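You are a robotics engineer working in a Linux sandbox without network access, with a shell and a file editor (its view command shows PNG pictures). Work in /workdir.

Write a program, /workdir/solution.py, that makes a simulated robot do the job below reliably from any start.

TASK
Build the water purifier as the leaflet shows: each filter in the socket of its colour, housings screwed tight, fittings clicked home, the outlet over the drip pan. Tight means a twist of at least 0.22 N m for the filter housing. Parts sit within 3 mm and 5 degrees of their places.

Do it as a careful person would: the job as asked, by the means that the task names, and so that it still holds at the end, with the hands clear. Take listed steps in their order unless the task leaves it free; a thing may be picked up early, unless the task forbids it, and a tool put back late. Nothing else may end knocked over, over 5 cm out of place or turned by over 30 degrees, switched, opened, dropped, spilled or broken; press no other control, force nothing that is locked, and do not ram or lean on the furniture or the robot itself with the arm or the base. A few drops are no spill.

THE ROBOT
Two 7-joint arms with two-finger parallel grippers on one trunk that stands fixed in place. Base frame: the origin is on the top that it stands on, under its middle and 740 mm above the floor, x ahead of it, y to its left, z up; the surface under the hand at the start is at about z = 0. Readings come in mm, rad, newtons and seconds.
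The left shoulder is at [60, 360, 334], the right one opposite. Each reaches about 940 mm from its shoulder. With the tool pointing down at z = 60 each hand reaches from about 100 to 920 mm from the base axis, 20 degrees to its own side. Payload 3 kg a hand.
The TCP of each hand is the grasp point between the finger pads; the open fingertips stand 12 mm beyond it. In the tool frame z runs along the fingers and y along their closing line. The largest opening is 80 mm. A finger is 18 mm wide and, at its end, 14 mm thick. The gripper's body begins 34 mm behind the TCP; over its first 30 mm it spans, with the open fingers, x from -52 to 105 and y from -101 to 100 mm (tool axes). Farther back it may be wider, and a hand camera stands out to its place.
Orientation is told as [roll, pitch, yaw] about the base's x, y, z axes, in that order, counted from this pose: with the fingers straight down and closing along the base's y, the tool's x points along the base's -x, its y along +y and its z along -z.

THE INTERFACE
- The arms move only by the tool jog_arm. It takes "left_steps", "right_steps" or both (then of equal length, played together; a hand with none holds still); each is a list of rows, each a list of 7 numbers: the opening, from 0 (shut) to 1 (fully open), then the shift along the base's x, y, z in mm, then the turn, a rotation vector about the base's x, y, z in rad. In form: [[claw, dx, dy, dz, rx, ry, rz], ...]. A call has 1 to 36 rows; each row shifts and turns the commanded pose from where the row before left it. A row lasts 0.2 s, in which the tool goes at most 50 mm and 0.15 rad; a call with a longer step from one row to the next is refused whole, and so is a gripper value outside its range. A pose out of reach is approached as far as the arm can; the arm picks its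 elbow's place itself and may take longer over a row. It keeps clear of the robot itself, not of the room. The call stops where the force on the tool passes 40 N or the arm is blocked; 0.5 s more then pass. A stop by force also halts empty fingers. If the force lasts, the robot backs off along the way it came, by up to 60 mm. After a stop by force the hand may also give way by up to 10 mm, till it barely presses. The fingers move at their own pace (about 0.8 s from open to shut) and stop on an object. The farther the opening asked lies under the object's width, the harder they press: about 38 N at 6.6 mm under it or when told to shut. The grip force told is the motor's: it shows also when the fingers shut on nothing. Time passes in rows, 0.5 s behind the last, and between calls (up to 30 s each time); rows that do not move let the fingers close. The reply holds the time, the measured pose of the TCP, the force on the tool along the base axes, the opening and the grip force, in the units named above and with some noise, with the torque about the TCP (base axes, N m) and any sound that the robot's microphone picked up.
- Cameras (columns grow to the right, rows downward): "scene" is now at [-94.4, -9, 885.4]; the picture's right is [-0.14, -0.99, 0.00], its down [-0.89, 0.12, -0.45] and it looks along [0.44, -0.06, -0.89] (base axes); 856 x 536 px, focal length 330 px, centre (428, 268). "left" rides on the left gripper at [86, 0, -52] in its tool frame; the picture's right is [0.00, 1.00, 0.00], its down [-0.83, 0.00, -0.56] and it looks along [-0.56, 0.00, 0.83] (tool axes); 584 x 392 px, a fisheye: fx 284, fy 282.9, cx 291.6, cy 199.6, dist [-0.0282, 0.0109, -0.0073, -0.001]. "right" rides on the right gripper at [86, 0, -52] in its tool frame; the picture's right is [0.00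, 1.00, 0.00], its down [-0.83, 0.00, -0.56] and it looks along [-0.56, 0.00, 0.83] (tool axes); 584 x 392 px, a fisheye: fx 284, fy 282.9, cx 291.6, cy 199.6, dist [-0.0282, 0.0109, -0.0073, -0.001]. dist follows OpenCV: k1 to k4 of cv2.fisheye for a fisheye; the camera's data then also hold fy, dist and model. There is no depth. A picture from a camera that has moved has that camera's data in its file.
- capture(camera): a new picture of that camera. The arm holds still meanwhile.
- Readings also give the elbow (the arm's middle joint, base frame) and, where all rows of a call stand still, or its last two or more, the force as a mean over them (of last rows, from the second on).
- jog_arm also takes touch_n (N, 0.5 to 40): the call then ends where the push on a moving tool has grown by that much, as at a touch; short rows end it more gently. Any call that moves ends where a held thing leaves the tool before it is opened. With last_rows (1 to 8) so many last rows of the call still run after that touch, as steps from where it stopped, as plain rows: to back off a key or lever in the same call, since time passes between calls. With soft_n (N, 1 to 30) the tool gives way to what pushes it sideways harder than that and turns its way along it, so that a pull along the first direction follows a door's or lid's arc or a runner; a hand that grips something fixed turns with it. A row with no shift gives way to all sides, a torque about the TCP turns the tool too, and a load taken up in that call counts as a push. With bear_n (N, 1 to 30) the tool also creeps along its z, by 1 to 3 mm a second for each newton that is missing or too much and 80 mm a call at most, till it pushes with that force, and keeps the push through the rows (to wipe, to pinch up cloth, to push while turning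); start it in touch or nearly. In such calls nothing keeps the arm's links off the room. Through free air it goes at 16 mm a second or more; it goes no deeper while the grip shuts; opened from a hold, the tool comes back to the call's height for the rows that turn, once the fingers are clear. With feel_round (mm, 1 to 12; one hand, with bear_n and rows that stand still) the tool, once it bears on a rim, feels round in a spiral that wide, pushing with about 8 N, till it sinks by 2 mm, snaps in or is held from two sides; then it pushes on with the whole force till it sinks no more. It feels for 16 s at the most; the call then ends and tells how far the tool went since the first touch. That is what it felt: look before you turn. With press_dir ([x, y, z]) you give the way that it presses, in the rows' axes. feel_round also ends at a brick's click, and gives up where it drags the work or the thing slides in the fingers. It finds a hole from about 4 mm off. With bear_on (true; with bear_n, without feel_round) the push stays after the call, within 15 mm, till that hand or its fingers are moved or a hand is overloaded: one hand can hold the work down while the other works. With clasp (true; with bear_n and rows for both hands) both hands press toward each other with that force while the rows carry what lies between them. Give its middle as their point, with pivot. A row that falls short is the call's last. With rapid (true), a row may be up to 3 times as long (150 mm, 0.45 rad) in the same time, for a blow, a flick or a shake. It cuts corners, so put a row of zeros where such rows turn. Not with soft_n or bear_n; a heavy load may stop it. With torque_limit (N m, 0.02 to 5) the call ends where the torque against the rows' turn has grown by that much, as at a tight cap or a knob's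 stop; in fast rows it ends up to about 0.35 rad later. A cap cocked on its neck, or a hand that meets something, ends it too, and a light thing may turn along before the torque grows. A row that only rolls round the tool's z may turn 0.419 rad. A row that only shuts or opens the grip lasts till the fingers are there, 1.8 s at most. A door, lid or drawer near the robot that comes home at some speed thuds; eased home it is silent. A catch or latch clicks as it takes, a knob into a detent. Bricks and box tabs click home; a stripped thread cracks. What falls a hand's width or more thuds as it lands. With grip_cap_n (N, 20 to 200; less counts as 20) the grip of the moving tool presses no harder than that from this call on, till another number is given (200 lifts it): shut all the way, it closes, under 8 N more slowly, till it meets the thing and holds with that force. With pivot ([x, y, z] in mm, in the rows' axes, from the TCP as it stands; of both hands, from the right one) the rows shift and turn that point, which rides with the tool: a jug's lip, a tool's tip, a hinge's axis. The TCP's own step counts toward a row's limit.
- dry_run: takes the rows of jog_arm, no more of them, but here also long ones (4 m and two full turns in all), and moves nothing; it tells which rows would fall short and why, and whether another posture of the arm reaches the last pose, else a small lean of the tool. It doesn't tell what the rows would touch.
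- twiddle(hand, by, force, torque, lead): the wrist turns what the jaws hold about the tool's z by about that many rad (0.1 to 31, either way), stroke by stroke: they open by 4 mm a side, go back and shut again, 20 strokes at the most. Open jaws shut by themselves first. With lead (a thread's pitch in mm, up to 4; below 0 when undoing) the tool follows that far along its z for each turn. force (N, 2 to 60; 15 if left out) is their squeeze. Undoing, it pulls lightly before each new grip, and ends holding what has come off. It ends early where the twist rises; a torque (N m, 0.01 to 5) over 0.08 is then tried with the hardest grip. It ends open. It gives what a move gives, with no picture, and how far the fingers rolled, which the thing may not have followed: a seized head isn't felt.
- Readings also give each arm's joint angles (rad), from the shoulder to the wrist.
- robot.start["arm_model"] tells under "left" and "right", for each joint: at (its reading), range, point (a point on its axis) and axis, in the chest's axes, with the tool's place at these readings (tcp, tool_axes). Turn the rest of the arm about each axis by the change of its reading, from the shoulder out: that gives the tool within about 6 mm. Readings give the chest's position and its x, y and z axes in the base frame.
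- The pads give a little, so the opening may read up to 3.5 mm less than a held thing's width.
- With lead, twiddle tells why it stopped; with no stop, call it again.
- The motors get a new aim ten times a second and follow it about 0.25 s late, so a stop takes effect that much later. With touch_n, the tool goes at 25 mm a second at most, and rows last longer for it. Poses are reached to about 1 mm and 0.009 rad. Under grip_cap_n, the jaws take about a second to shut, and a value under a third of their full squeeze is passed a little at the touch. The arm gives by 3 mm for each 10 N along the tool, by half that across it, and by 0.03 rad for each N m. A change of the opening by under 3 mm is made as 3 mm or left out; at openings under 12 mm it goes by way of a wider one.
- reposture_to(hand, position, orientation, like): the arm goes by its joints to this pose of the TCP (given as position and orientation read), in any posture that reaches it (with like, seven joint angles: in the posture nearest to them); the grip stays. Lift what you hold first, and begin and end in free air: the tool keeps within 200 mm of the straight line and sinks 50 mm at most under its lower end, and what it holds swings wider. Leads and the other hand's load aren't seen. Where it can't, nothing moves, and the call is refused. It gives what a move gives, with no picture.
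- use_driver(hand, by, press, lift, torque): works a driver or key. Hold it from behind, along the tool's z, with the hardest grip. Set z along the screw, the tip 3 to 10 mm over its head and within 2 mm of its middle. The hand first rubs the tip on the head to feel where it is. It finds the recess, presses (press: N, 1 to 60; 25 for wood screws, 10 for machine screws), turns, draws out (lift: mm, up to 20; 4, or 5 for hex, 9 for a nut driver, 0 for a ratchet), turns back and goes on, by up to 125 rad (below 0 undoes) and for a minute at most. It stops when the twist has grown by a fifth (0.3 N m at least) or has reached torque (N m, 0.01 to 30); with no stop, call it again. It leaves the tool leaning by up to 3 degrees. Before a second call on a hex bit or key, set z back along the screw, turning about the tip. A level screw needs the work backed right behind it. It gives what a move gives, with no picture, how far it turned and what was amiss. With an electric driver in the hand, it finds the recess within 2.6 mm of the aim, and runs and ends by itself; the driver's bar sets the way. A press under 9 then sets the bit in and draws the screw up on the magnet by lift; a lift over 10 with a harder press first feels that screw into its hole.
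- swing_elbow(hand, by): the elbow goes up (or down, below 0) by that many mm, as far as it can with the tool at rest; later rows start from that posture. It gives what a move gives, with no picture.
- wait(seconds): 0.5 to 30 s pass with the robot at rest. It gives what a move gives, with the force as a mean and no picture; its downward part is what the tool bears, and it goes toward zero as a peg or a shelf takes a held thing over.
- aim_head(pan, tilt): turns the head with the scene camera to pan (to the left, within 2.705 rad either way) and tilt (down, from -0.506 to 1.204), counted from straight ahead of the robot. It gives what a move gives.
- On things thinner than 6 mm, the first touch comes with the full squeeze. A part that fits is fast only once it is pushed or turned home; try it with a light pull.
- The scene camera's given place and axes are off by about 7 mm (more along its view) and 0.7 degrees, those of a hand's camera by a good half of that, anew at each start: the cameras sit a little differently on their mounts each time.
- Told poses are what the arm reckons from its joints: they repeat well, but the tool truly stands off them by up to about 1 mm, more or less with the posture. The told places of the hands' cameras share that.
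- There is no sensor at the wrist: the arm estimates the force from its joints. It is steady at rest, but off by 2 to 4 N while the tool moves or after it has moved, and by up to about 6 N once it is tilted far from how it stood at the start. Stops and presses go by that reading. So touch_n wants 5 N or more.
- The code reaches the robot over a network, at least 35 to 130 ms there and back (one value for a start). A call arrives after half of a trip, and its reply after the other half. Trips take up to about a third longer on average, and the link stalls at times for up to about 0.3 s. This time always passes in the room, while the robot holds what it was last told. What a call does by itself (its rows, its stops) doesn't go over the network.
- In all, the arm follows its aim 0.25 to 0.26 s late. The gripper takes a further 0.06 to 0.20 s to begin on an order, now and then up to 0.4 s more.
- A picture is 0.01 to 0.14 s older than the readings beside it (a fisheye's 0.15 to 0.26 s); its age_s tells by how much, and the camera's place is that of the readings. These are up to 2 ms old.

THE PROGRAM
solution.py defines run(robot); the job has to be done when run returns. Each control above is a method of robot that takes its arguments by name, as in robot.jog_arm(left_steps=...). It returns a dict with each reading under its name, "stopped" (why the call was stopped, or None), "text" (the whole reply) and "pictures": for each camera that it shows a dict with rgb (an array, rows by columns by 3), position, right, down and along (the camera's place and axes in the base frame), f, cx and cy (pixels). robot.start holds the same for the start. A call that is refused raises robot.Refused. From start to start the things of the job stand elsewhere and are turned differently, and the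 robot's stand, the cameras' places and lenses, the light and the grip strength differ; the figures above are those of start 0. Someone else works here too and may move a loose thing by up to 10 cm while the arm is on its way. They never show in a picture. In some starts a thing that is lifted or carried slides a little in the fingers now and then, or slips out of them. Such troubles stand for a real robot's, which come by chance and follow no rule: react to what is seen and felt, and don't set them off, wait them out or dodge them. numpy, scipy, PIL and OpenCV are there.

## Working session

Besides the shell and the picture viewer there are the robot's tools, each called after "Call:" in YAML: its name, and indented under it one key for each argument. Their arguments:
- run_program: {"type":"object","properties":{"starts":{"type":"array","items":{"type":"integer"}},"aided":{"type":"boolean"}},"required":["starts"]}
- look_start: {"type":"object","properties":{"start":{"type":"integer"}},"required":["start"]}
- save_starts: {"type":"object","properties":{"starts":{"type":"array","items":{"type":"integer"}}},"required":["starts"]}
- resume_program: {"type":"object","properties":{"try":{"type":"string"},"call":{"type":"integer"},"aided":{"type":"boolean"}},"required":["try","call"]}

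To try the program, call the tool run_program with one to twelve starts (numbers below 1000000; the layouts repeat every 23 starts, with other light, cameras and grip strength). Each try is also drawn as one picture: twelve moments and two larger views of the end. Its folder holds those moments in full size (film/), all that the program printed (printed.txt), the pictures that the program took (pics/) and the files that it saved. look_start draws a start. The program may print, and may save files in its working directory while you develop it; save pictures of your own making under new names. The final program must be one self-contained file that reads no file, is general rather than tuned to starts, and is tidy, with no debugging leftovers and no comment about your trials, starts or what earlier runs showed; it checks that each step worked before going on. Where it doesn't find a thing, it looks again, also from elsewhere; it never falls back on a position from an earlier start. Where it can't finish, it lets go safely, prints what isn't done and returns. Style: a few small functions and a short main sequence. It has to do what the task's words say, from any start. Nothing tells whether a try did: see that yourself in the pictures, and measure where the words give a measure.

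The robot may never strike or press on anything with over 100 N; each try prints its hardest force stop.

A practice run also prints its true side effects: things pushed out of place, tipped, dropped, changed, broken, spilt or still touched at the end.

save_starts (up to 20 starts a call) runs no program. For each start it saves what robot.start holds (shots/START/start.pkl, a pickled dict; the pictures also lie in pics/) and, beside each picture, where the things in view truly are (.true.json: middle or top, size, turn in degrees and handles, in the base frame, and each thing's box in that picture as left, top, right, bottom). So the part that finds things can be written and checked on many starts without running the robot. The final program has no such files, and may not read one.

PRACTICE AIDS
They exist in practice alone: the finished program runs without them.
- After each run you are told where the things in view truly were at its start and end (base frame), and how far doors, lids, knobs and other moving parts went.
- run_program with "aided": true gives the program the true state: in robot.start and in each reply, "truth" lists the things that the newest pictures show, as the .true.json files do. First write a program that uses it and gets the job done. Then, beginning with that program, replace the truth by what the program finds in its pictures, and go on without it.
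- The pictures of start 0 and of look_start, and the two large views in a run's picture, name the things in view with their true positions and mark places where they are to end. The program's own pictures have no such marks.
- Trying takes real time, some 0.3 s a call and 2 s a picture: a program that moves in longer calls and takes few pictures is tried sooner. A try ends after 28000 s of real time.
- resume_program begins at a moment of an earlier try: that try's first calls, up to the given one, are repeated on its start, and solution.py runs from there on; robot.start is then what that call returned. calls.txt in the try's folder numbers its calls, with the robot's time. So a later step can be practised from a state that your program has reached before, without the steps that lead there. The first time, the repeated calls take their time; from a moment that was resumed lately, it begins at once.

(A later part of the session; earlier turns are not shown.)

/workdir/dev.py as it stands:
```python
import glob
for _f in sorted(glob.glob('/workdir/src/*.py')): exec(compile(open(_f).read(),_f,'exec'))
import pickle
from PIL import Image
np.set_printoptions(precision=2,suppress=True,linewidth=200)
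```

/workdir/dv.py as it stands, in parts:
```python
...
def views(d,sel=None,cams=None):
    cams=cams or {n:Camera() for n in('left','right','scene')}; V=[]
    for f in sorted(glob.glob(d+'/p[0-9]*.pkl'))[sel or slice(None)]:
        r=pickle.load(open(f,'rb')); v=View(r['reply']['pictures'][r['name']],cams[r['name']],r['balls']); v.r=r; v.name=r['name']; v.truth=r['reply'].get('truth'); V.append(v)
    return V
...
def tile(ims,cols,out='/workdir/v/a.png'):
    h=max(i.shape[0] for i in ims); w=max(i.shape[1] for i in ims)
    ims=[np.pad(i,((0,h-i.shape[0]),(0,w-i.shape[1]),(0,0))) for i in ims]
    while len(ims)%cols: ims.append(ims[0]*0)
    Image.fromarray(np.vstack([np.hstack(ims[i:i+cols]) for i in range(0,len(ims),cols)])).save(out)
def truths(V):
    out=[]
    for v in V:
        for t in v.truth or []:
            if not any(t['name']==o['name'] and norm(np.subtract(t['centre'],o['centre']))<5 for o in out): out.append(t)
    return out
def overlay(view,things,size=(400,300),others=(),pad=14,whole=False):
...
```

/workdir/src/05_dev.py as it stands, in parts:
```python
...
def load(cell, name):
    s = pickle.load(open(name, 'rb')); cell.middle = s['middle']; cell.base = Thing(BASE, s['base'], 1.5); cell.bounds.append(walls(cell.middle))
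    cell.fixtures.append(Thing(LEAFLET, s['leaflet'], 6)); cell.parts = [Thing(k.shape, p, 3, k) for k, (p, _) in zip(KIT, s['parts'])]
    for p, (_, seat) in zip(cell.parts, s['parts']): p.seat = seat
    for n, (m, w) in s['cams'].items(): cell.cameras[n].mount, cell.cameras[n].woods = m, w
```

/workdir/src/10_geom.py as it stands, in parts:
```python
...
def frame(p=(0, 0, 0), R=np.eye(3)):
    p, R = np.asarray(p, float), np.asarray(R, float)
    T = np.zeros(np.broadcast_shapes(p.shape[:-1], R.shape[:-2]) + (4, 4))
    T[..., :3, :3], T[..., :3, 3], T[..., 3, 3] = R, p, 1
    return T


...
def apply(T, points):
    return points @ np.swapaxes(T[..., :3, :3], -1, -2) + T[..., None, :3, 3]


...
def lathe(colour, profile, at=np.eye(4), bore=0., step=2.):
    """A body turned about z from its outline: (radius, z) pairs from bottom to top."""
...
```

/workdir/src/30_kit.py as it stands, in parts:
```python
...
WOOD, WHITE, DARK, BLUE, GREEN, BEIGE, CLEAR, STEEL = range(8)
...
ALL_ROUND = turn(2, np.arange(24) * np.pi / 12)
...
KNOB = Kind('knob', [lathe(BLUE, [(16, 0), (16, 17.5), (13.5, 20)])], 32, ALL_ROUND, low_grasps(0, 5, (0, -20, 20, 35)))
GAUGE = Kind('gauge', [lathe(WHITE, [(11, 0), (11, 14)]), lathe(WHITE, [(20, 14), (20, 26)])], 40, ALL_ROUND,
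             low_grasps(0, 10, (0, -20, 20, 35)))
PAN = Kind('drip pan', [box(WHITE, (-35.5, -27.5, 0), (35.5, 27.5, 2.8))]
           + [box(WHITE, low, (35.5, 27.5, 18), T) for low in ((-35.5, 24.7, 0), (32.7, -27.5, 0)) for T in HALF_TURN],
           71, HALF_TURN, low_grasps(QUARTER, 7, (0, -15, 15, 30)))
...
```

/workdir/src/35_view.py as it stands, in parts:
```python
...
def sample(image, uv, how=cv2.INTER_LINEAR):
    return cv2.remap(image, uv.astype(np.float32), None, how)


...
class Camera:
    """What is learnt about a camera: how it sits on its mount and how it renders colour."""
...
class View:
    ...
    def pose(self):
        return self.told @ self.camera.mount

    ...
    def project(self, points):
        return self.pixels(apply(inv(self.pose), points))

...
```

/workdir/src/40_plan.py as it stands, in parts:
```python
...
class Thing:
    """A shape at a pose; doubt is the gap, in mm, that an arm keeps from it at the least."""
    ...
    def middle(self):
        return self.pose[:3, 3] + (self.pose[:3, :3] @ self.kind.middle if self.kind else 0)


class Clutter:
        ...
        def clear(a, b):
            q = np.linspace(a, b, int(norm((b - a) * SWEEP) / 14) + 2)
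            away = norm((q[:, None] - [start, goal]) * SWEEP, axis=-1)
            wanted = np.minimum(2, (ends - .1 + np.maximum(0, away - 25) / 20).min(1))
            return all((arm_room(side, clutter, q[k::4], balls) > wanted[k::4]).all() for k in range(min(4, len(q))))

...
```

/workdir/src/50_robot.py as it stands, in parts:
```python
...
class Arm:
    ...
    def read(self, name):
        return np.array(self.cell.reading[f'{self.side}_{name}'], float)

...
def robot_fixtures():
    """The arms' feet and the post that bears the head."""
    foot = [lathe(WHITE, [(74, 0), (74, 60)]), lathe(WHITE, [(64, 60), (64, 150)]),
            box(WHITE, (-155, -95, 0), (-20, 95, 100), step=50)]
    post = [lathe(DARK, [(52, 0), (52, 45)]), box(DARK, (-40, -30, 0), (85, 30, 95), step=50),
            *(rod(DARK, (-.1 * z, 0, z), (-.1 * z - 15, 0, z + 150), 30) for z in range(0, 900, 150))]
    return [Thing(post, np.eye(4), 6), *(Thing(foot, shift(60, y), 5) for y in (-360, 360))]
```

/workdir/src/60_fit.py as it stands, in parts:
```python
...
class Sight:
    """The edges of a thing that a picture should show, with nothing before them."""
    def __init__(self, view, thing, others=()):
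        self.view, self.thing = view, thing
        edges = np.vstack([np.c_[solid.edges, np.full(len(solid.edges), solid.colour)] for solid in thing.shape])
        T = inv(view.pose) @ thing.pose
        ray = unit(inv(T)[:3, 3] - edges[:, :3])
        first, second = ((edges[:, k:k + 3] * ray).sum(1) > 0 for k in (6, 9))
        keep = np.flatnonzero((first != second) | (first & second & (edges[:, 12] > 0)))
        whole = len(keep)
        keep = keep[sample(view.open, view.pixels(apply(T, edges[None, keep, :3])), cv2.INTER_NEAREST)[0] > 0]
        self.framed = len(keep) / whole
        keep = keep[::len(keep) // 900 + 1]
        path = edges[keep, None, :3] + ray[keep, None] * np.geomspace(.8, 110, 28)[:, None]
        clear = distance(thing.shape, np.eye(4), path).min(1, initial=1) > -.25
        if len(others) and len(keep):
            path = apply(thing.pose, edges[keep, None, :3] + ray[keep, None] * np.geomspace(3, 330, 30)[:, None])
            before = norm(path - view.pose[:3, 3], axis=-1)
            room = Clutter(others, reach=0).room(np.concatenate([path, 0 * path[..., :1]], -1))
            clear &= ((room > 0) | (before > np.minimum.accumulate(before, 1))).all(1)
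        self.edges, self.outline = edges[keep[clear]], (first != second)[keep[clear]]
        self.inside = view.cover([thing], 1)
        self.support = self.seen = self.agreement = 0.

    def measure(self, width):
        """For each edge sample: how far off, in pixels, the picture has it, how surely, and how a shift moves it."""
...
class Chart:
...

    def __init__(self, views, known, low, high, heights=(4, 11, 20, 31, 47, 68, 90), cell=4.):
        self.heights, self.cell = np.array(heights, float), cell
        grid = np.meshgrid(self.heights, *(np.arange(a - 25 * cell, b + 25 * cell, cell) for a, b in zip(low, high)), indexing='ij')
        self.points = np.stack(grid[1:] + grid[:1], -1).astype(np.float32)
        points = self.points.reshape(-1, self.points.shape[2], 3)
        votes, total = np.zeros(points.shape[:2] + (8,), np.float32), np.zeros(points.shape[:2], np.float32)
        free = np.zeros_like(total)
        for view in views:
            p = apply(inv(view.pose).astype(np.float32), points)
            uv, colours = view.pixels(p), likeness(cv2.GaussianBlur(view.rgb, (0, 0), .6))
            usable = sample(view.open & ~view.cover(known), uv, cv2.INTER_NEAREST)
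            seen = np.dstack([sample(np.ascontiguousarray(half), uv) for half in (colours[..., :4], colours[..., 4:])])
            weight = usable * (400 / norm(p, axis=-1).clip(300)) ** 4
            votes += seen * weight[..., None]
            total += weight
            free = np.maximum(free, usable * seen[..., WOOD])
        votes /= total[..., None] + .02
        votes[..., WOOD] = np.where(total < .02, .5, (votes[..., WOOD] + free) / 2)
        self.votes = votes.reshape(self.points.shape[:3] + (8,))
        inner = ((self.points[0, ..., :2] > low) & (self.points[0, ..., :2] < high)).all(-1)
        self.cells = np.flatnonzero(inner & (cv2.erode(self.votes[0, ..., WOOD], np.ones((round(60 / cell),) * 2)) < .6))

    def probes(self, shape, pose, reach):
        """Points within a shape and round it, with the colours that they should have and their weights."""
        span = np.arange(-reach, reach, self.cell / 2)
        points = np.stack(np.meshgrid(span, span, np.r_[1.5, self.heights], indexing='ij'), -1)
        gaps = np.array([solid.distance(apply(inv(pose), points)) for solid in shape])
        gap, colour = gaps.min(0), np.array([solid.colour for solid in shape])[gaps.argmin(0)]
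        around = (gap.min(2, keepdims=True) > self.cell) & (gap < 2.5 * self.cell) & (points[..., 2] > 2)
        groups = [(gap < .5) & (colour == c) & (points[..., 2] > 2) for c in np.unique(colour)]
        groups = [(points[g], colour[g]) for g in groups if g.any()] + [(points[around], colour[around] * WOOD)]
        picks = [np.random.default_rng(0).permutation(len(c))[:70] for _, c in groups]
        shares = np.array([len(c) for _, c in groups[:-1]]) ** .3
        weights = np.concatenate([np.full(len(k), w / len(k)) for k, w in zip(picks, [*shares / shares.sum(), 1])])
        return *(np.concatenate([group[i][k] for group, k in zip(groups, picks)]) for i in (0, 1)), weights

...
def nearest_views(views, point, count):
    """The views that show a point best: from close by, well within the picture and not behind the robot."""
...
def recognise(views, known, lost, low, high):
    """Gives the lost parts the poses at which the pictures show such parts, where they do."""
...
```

View /workdir/start0/pics/000_scene.png

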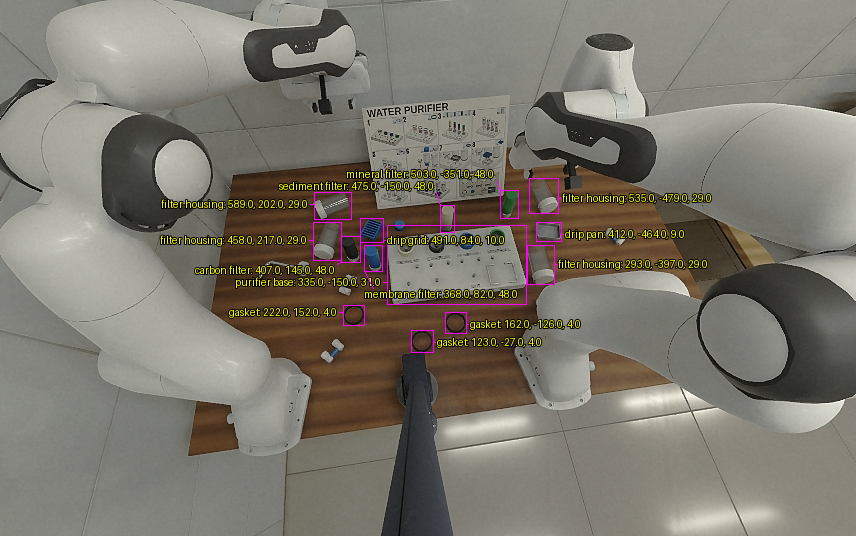

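```bash
cd /workdir && cat > t11.py <<'EOF'
from dv import *
import sys,time
def loadrun(d):
    s=pickle.load(open(d+'/state.pkl','rb')); cams={n:Camera() for n in('left','right','scene')}
    for n,(m,w) in s['cams'].items(): cams[n].mount,cams[n].woods=m,w
    V=views(d,slice(1,19),cams)
    return V,s
if __name__=='__main__':
  ims=[]
  for st in (0,4,17):
    V,s=loadrun(f'runs/013_start{st}'); m=s['middle']; T=truths(V)
    known=robot_fixtures()+[Thing(BASE,s['base'],2),Thing(LEAFLET,s['leaflet'],6)]
    parts=[Thing(k.shape,None,4,k) for k in KIT]; OFFERS.clear(); t0=time.time()
    recognise(V,known,parts,m[:2]-TABLE/2+20,m[:2]+TABLE/2-20); print(st,round(time.time()-t0,1))
    out={}
    for g,sc,su,tk in OFFERS:
        t=min(T,key=lambda t:norm(t['centre']-g.middle)); e=norm(t['centre']-g.middle)
        out.setdefault(g.kind.name,[]).append(('*' if tk else '')+f'{sc:.2f}+{su:.2f}'+(f'({e:.0f})' if e<15 else ''))
    for k,v in out.items(): print('  ',k,*v)
    t=[t for t in T if t['name']=='drip pan'][0]; print(t)
    P=Thing(PAN.shape,frame((*t['centre'][:2],0),rot(2,np.radians(t['yaw']))),3,PAN)
    for v in nearest_views(V,P.middle,3):
        S=Sight(v,P,known); S.measure(1); print(S.support,S.seen,S.agreement)
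        ims.append(overlay(v,[P],(330,300),pad=12))
  tile(ims,3)
EOF
python t11.py
```

```text
0 22.9
   sediment filter *0.37+0.78(1) 0.26+0.22
   carbon filter *0.34+0.78(1) 0.26+0.22
   membrane filter *0.29+0.70(1) 0.25+0.21 0.17+0.12 0.18+0.09
   mineral filter *0.35+0.82(3)
   drip grid *0.75+0.76(1)
   knob *0.80+0.96(1)
   housing *0.75+0.92(2) *0.62+0.91(0) *0.64+0.88(2) *0.64+0.73(1) 0.62+0.73(1) 0.50+0.74(2) 0.50+0.65(1) 0.48+0.35 0.47+0.20
   jumper *0.74+0.98 *0.71+0.98 *0.67+0.92
   outlet *0.78+0.86
   gauge *0.75+0.60(2)
   drip pan *0.32+0.69(1) 0.37+0.30 0.33+0.31
   gasket *0.80+0.97(1) *0.82+0.94(0) *0.66+0.96(1) *0.41+0.95(1)
{'name': 'drip pan', 'centre': [412.0, -464.0, 9.0], 'size': [71.0, 55.0, 18.0], 'yaw': 74.0, 'tilt': 0, 'foot_top_z': [0.0, 18.0]}
0.9310758315683191 93.13352343407111 0.9148700949279529
0.615830835168789 131.27525630890548 0.7680009106472185
0.5963508528822141 130.0572712476739 0.7338861272352809
4 20.8
   sediment filter *0.45+0.90(2)
   carbon filter *0.36+0.72(0) 0.27+0.29 0.20+0.20
   membrane filter *0.36+0.77(1) 0.27+0.27
   mineral filter *0.36+0.80(2) 0.27+0.27
   drip grid *0.77+0.76(1)
   knob *0.71+0.95
   housing *0.67+0.91(2) *0.66+0.83(2) *0.70+0.73(1) *0.71+0.70(1) 0.57+0.71(1) 0.59+0.57(1) 0.53+0.60(1) 0.58+0.42(2)
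   jumper *0.71+0.97 *0.65+0.97 *0.66+0.91
   outlet *0.68+0.89
   gauge *0.73+0.51(12)
   drip pan 0.29+0.29 0.29+0.26
   gasket *0.73+0.98(1) *0.72+0.96(1) *0.71+0.97(1) *0.71+0.97(1)
{'name': 'drip pan', 'centre': [505.0, 39.0, 9.0], 'size': [71.0, 55.0, 18.0], 'yaw': 168.0, 'tilt': 0, 'foot_top_z': [0.0, 18.0]}
0.2816689438500293 156.77223972815818 0.7699441840789064
0.43248985283502306 153.38326703747674 0.6617110555609321
0.5741755974056979 139.88282993451986 0.6695376182098068
17 21.4
   sediment filter *0.52+0.91(2)
   carbon filter *0.43+0.82(2)
   membrane filter *0.38+0.89(2)
   mineral filter *0.36+0.80(2)
   drip grid *0.74+0.83(1)
   knob *0.79+0.95
   housing *0.75+0.81(1) *0.71+0.84(1) *0.65+0.75(0) 0.54+0.77(4) *0.67+0.63(1) 0.58+0.69(1) 0.56+0.67(2) 0.57+0.59(2) 0.43+0.48
   jumper *0.72+0.97 *0.70+0.98 *0.68+0.87
   outlet *0.71+0.90
   gauge *0.76+0.51(9)
   drip pan 0.33+0.31
   gasket *0.79+0.97(2) *0.72+0.97(1) *0.84+0.72(2) *0.55+0.96(1)
{'name': 'drip pan', 'centre': [383.0, -258.0, 9.0], 'size': [71.0, 55.0, 18.0], 'yaw': 9.0, 'tilt': 0, 'foot_top_z': [0.0, 18.0]}
0.5160361854992239 147.87935001911413 0.8162776449606122
0.46564906275096934 148.62174225686456 0.8116098867240137
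0.9790230859405112 117.14199327435303 0.966615189085947
```

View /workdir/v/a.png

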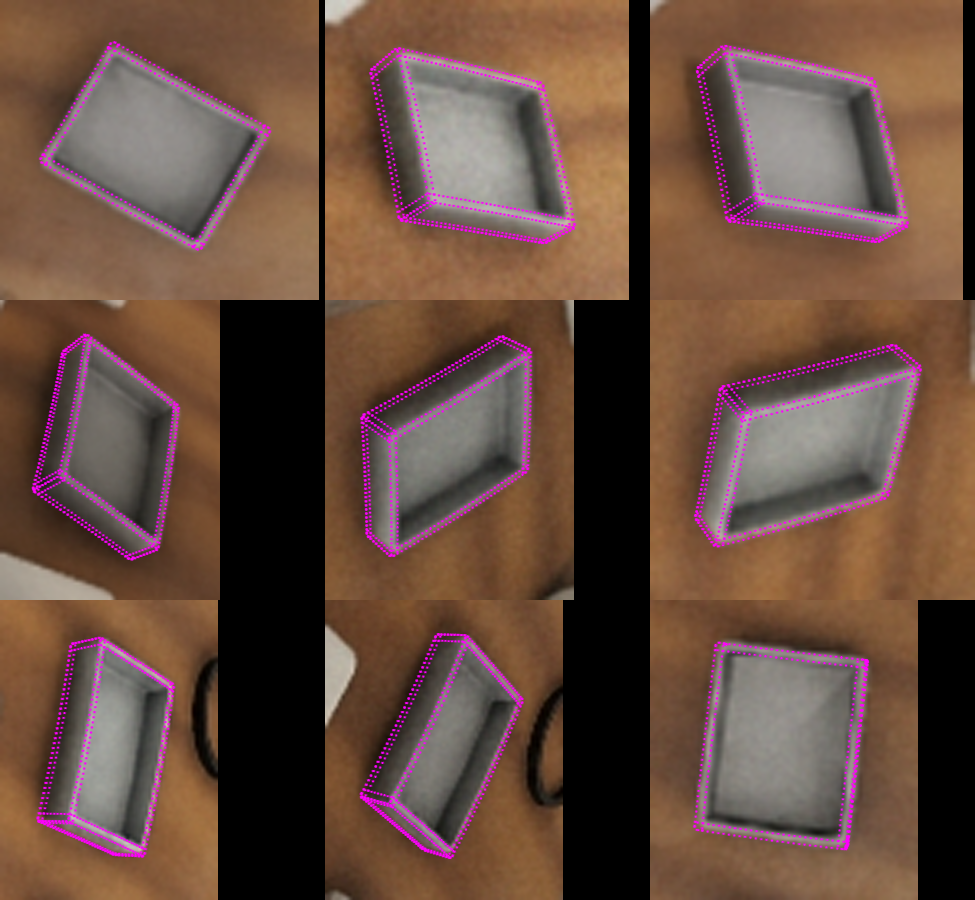

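```bash
cd /workdir && cat > t12.py <<'EOF'
from t11 import *
ims=[]
for st in (0,4,17):
    V,s=loadrun(f'runs/013_start{st}'); T=truths(V)
    t=[t for t in T if 'gauge' in t['name']]; print(t); t=t[0]
    P=Thing(GAUGE.shape,frame((*t['centre'][:2],0)),3,GAUGE)
    for v in nearest_views(V,P.middle,4):
        uv=v.project(P.middle[None])[0].astype(int); d=int(45*284/norm(v.pose[:3,3]-P.middle))
        im=u8(v.rgb[max(0,uv[1]-d):uv[1]+d,max(0,uv[0]-d):uv[0]+d],1.2)
        ims.append(cv2.resize(im,(250,250),interpolation=cv2.INTER_CUBIC)[::-1,::-1])
tile(ims,4)
EOF
python t12.py; grep -l gauge shots/*/pics/*.true.json | head -3; python - <<'EOF'
import json,glob
for f in sorted(glob.glob('/workdir/shots/*/pics/*scene*.true.json'))[:30]:
    d=json.load(open(f)); d=d if isinstance(d,list) else d.get('things',d)
    print(f.split('/')[3],[(t['name'],t['size'],t.get('tilt'),t.get('foot_top_z')) for t in d if any(k in t['name'] for k in('gauge','knob','outlet','spout','tap'))])
EOF
```

```text
[{'name': 'pressure gauge', 'centre': [176.0, -374.0, 13.0], 'size': [40.0, 40.0, 26.0], 'yaw': -160.0, 'tilt': 0, 'foot_top_z': [0.0, 26.0]}]
[{'name': 'pressure gauge', 'centre': [145.0, 59.0, 13.0], 'size': [40.0, 40.0, 26.0], 'yaw': -162.0, 'tilt': 0, 'foot_top_z': [0.0, 26.0]}]
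[{'name': 'pressure gauge', 'centre': [190.0, -259.0, 13.0], 'size': [40.0, 40.0, 26.0], 'yaw': -168.0, 'tilt': 0, 'foot_top_z': [0.0, 26.0]}]
shots/0/pics/000_left.true.json
shots/0/pics/000_right.true.json
shots/0/pics/000_scene.true.json
0 [('pressure gauge', [40.0, 40.0, 26.0], 0, [0.0, 26.0])]
1 [('pressure gauge', [40.0, 40.0, 26.0], 0, [0.0, 26.0])]
10 [('pressure gauge', [40.0, 40.0, 26.0], 0, [0.0, 26.0])]
11 [('pressure gauge', [40.0, 40.0, 26.0], 0, [0.0, 26.0])]
12 [('pressure gauge', [40.0, 40.0, 26.0], 0, [0.0, 26.0])]
13 [('pressure gauge', [40.0, 40.0, 26.0], 0, [0.0, 26.0])]
14 [('pressure gauge', [40.0, 40.0, 26.0], 0, [0.0, 26.0])]
15 [('pressure gauge', [40.0, 40.0, 26.0], 0, [0.0, 26.0])]
16 [('pressure gauge', [40.0, 40.0, 26.0], 0, [0.0, 26.0]), ('flow knob', [32.0, 32.0, 20.0], 0, [0.0, 20.0])]
17 [('pressure gauge', [40.0, 40.0, 26.0], 0, [0.0, 26.0])]
18 [('pressure gauge', [40.0, 40.0, 26.0], 0, [0.0, 26.0])]
19 [('pressure gauge', [40.0, 40.0, 26.0], 0, [0.0, 26.0])]
2 [('pressure gauge', [40.0, 40.0, 26.0], 0, [0.0, 26.0])]
20 [('pressure gauge', [40.0, 40.0, 26.0], 0, [0.0, 26.0]), ('flow knob', [32.0, 32.0, 20.0], 0, [0.0, 20.0])]
21 [('pressure gauge', [40.0, 40.0, 26.0], 0, [0.0, 26.0]), ('flow knob', [32.0, 32.0, 20.0], 0, [0.0, 20.0])]
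22 [('pressure gauge', [40.0, 40.0, 26.0], 0, [0.0, 26.0])]
23 [('pressure gauge', [40.0, 40.0, 26.0], 0, [0.0, 26.0])]
24 [('pressure gauge', [40.0, 40.0, 26.0], 0, [0.0, 26.0])]
25 [('pressure gauge', [40.0, 40.0, 26.0], 0, [0.0, 26.0])]
3 [('pressure gauge', [40.0, 40.0, 26.0], 0, [0.0, 26.0]), ('flow knob', [32.0, 32.0, 20.0], 0, [0.0, 20.0])]
4 [('pressure gauge', [40.0, 40.0, 26.0], 0, [0.0, 26.0])]
5 [('pressure gauge', [40.0, 40.0, 26.0], 0, [0.0, 26.0])]
6 [('pressure gauge', [40.0, 40.0, 26.0], 0, [0.0, 26.0]), ('flow knob', [32.0, 32.0, 20.0], 0, [0.0, 20.0])]
7 [('pressure gauge', [40.0, 40.0, 26.0], 0, [0.0, 26.0])]
8 [('flow knob', [32.0, 32.0, 20.0], 0, [0.0, 20.0])]
9 [('pressure gauge', [40.0, 40.0, 26.0], 0, [0.0, 26.0]), ('flow knob', [32.0, 32.0, 20.0], 0, [0.0, 20.0])]
```

View /workdir/v/a.png

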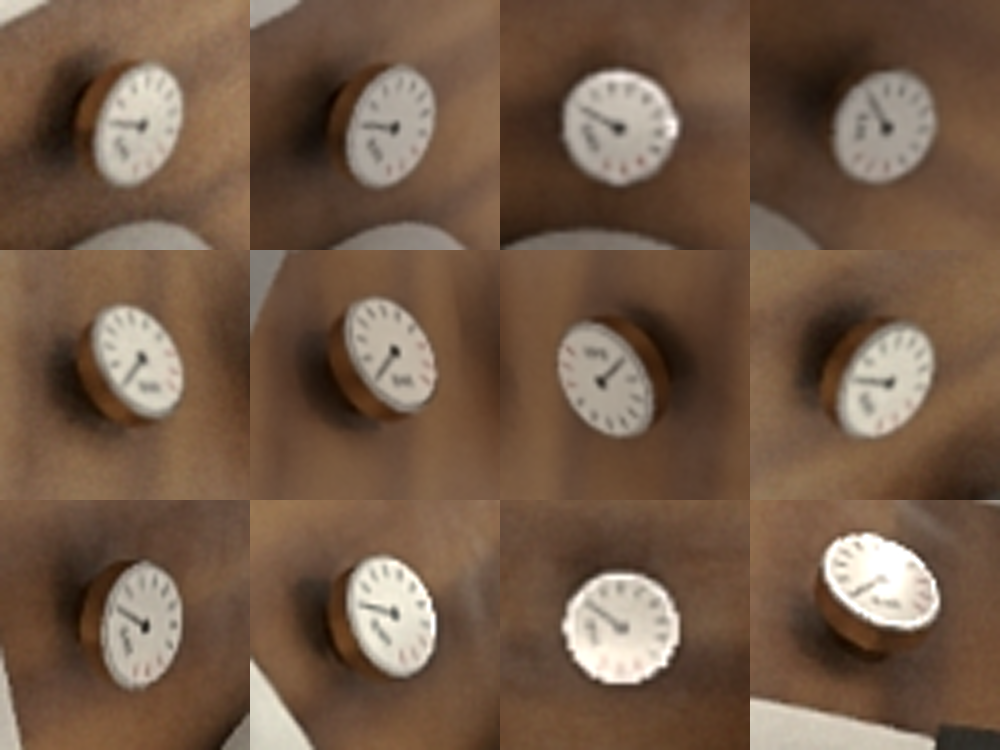

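```bash
cd /workdir && python - <<'EOF'
import re
p='src/30_kit.py'; s=open(p).read()
s=s.replace("""[lathe(WHITE, [(11, 0), (11, 14)]), lathe(WHITE, [(20, 14), (20, 26)])], 40, ALL_ROUND,
             low_grasps""","""[lathe(WOOD, [(11, 0), (11, 14)]), lathe(WOOD, [(20, 14), (20, 25)]), lathe(WHITE, [(19.7, 25), (19.7, 26)])],
             40, ALL_ROUND, low_grasps""")
s=s.replace("[box(WHITE, (-35.5, -27.5, 0)","[box(STEEL, (-35.5, -27.5, 0)").replace("[box(WHITE, low, (35.5, 27.5, 18), T)","[box(STEEL, low, (35.5, 27.5, 18), T)")
open(p,'w').write(s)
p='src/60_fit.py'; s=open(p).read()
s=s.replace("for solid in thing.shape])\n        T = inv(view.pose)","for solid in thing.shape\n                           if solid.colour != WOOD])\n        T = inv(view.pose)")
s=s.replace("heights=(4, 11, 20, 31, 47, 68, 90)","heights=(4, 11, 18, 25.5, 44, 68, 90)")
s=s.replace("(points[..., 2] > 2) for c in np.unique(colour)]","(points[..., 2] > 2) for c in np.unique(colour) if c != WOOD]")
open(p,'w').write(s)
EOF
python t11.py | grep -v '^0\.\|^{'
```

```text
0 22.4
   sediment filter *0.37+0.77(2)
   carbon filter *0.34+0.78(1)
   membrane filter *0.28+0.70(1) 0.18+0.14 0.19+0.12 0.17+0.12
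   mineral filter *0.37+0.81(3)
   drip grid *0.80+0.76(1)
   knob *0.83+0.96(1)
   housing *0.72+0.92(2) *0.66+0.88(2) *0.62+0.91(0) *0.63+0.75(1) 0.62+0.73(1) 0.54+0.74(2) 0.53+0.65(1) 0.53+0.36
   jumper *0.75+0.98 *0.75+0.98 *0.74+0.92
   outlet *0.81+0.86
   gauge *0.81+0.95(2)
   drip pan *0.75+0.94(1)
   gasket *0.80+0.97(1) *0.82+0.94(0) *0.66+0.96(1) *0.41+0.95(1)
4 21.4
   sediment filter *0.46+0.90(2)
   carbon filter *0.37+0.73(0) 0.23+0.28
   membrane filter *0.37+0.77(1)
   mineral filter *0.37+0.80(2)
   drip grid *0.78+0.76(1)
   knob *0.73+0.95
   housing *0.69+0.91(2) *0.61+0.83(2) *0.70+0.73(1) *0.70+0.70(1) 0.53+0.70(1) 0.61+0.57(1) 0.53+0.65(3) 0.57+0.42(2)
   jumper *0.77+0.97 *0.69+0.97 *0.71+0.91
   outlet *0.73+0.89
   gauge *0.83+0.94(1)
   drip pan *0.74+0.98(6)
   gasket *0.73+0.98(1) *0.72+0.96(1) *0.71+0.97(1) *0.71+0.97(1)
17 22.4
   sediment filter *0.49+0.91(2)
   carbon filter *0.44+0.82(2)
   membrane filter *0.41+0.89(2)
   mineral filter *0.33+0.80(2)
   drip grid *0.79+0.83(1)
   knob *0.81+0.95
   housing *0.68+0.84(1) *0.69+0.81(1) *0.70+0.74(2) *0.63+0.80(0) 0.56+0.77(4) 0.57+0.73(1) 0.56+0.59(2)
   jumper *0.74+0.98 *0.71+0.97 *0.69+0.87
   outlet *0.75+0.90
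   gauge *0.87+0.94(1)
   drip pan *0.79+0.94(1)
   gasket *0.79+0.97(2) *0.72+0.97(1) *0.84+0.72(2) *0.55+0.96(1)
```

```bash
cd /workdir && cat > t12.py <<'EOF'
from t11 import *
ims=[]
for st in (0,4,17):
    V,s=loadrun(f'runs/013_start{st}'); m=s['middle']; T=truths(V)
    known=robot_fixtures()+[Thing(BASE,s['base'],2),Thing(LEAFLET,s['leaflet'],6)]
    parts=[Thing(k.shape,None,4,k) for k in KIT if k in (HOUSING,PAN)]; OFFERS.clear()
    recognise(V,known,parts,m[:2]-TABLE/2+20,m[:2]+TABLE/2-20)
    for p in parts:
        ims.append(overlay(nearest_views(V,p.middle,1)[0],[p],(250,250),pad=10))
    for g,sc,su,tk in OFFERS:
        if g.kind is HOUSING:
            c=[];
            for z in (10,90):
                pt=apply(g.pose,np.array([[0,0,z+d] for d in range(-4,5)],float)); c.append(np.mean([sample(v.rgb,v.project(pt)[None])[0].mean(0) for v in nearest_views(V,g.middle,3)],0))
            print(st,tk,'%.2f %.2f'%(sc,su),g.middle.round(),g.pose[:3,2].round(2),c[0].round(),c[1].round())
    print([t for t in T if 'pan' in t['name']],p6(parts[-1].pose))
tile(ims,5)
EOF
python t12.py
```

```text
0 True 0.72 0.92 [ 293. -398.   28.] [-1.    0.07  0.02] [108.  99.  89.] [149. 143. 133.]
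0 True 0.66 0.88 [590. 203.  29.] [-0.38  0.93  0.02] [111. 101.  89.] [124. 119. 108.]
0 True 0.62 0.91 [458. 217.  29.] [-0.96  0.29  0.02] [95. 88. 80.] [149. 145. 134.]
0 True 0.63 0.75 [ 534. -479.   29.] [-0.99 -0.1   0.02] [97. 86. 75.] [147. 141. 132.]
0 False 0.62 0.73 [ 294. -396.   29.] [ 1.   -0.08  0.02] [143. 137. 128.] [109.  99.  88.]
0 False 0.54 0.74 [591. 202.  29.] [ 0.43 -0.9   0.02] [124. 119. 108.] [109.  98.  86.]
0 False 0.53 0.65 [459. 217.  28.] [ 0.95 -0.33  0.02] [147. 143. 133.] [96. 89. 80.]
0 False 0.53 0.36 [ 407. -479.   28.] [0.25 0.97 0.02] [112.  81.  54.] [105. 103. 101.]
[{'name': 'drip pan', 'centre': [412.0, -464.0, 9.0], 'size': [71.0, 55.0, 18.0], 'yaw': 74.0, 'tilt': 0, 'foot_top_z': [0.0, 18.0]}] [ 411.13 -464.07    0.14    0.01   -0.08   74.39]
4 True 0.69 0.91 [478. 355.  28.] [0.04 1.   0.02] [95. 89. 82.] [98. 95. 88.]
4 True 0.61 0.83 [529. 492.  28.] [0.03 1.   0.03] [92. 83. 74.] [116. 114. 105.]
4 True 0.70 0.72 [ 566. -154.   29.] [-0.55  0.84  0.02] [104.  92.  81.] [132. 123. 112.]
4 True 0.70 0.70 [501. 153.  29.] [ 0.93 -0.36  0.03] [85. 76. 66.] [83. 83. 76.]
4 False 0.53 0.70 [478. 356.  29.] [-0.11 -0.99  0.02] [100.  97.  90.] [98. 93. 85.]
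4 False 0.53 0.65 [531. 491.  29.] [ 0.06 -1.    0.02] [116. 114. 105.] [92. 83. 75.]
4 False 0.61 0.56 [ 566. -154.   29.] [ 0.57 -0.82  0.02] [129. 120. 108.] [101.  89.  78.]
4 False 0.57 0.42 [501. 153.  28.] [-0.91  0.42  0.02] [84. 83. 77.] [87. 79. 70.]
[{'name': 'drip pan', 'centre': [505.0, 39.0, 9.0], 'size': [71.0, 55.0, 18.0], 'yaw': 168.0, 'tilt': 0, 'foot_top_z': [0.0, 18.0]}] [507.99  35.56  -3.19   0.25   0.02 167.87]
17 True 0.68 0.84 [476. 354.  29.] [0.1  0.99 0.02] [113. 103.  90.] [120. 117. 107.]
17 True 0.69 0.81 [347. 280.  29.] [-0.93 -0.38  0.02] [95. 84. 72.] [138. 133. 123.]
17 True 0.70 0.74 [474. -76.  28.] [-1.   -0.05  0.02] [93. 79. 65.] [107. 103.  93.]
17 True 0.63 0.80 [ 571. -297.   29.] [0.97 0.25 0.02] [105.  95.  85.] [120. 118. 110.]
17 False 0.56 0.77 [347. 285.  28.] [0.89 0.46 0.03] [138. 132. 122.] [96. 85. 74.]
17 False 0.57 0.73 [476. 354.  28.] [-0.08 -1.    0.02] [118. 115. 105.] [104.  93.  81.]
17 False 0.56 0.59 [475. -75.  28.] [1.   0.07 0.02] [107. 102.  92.] [93. 79. 65.]
[{'name': 'drip pan', 'centre': [383.0, -258.0, 9.0], 'size': [71.0, 55.0, 18.0], 'yaw': 9.0, 'tilt': 0, 'foot_top_z': [0.0, 18.0]}] [ 383.93 -258.32   -0.91    0.13   -0.01    8.76]
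```

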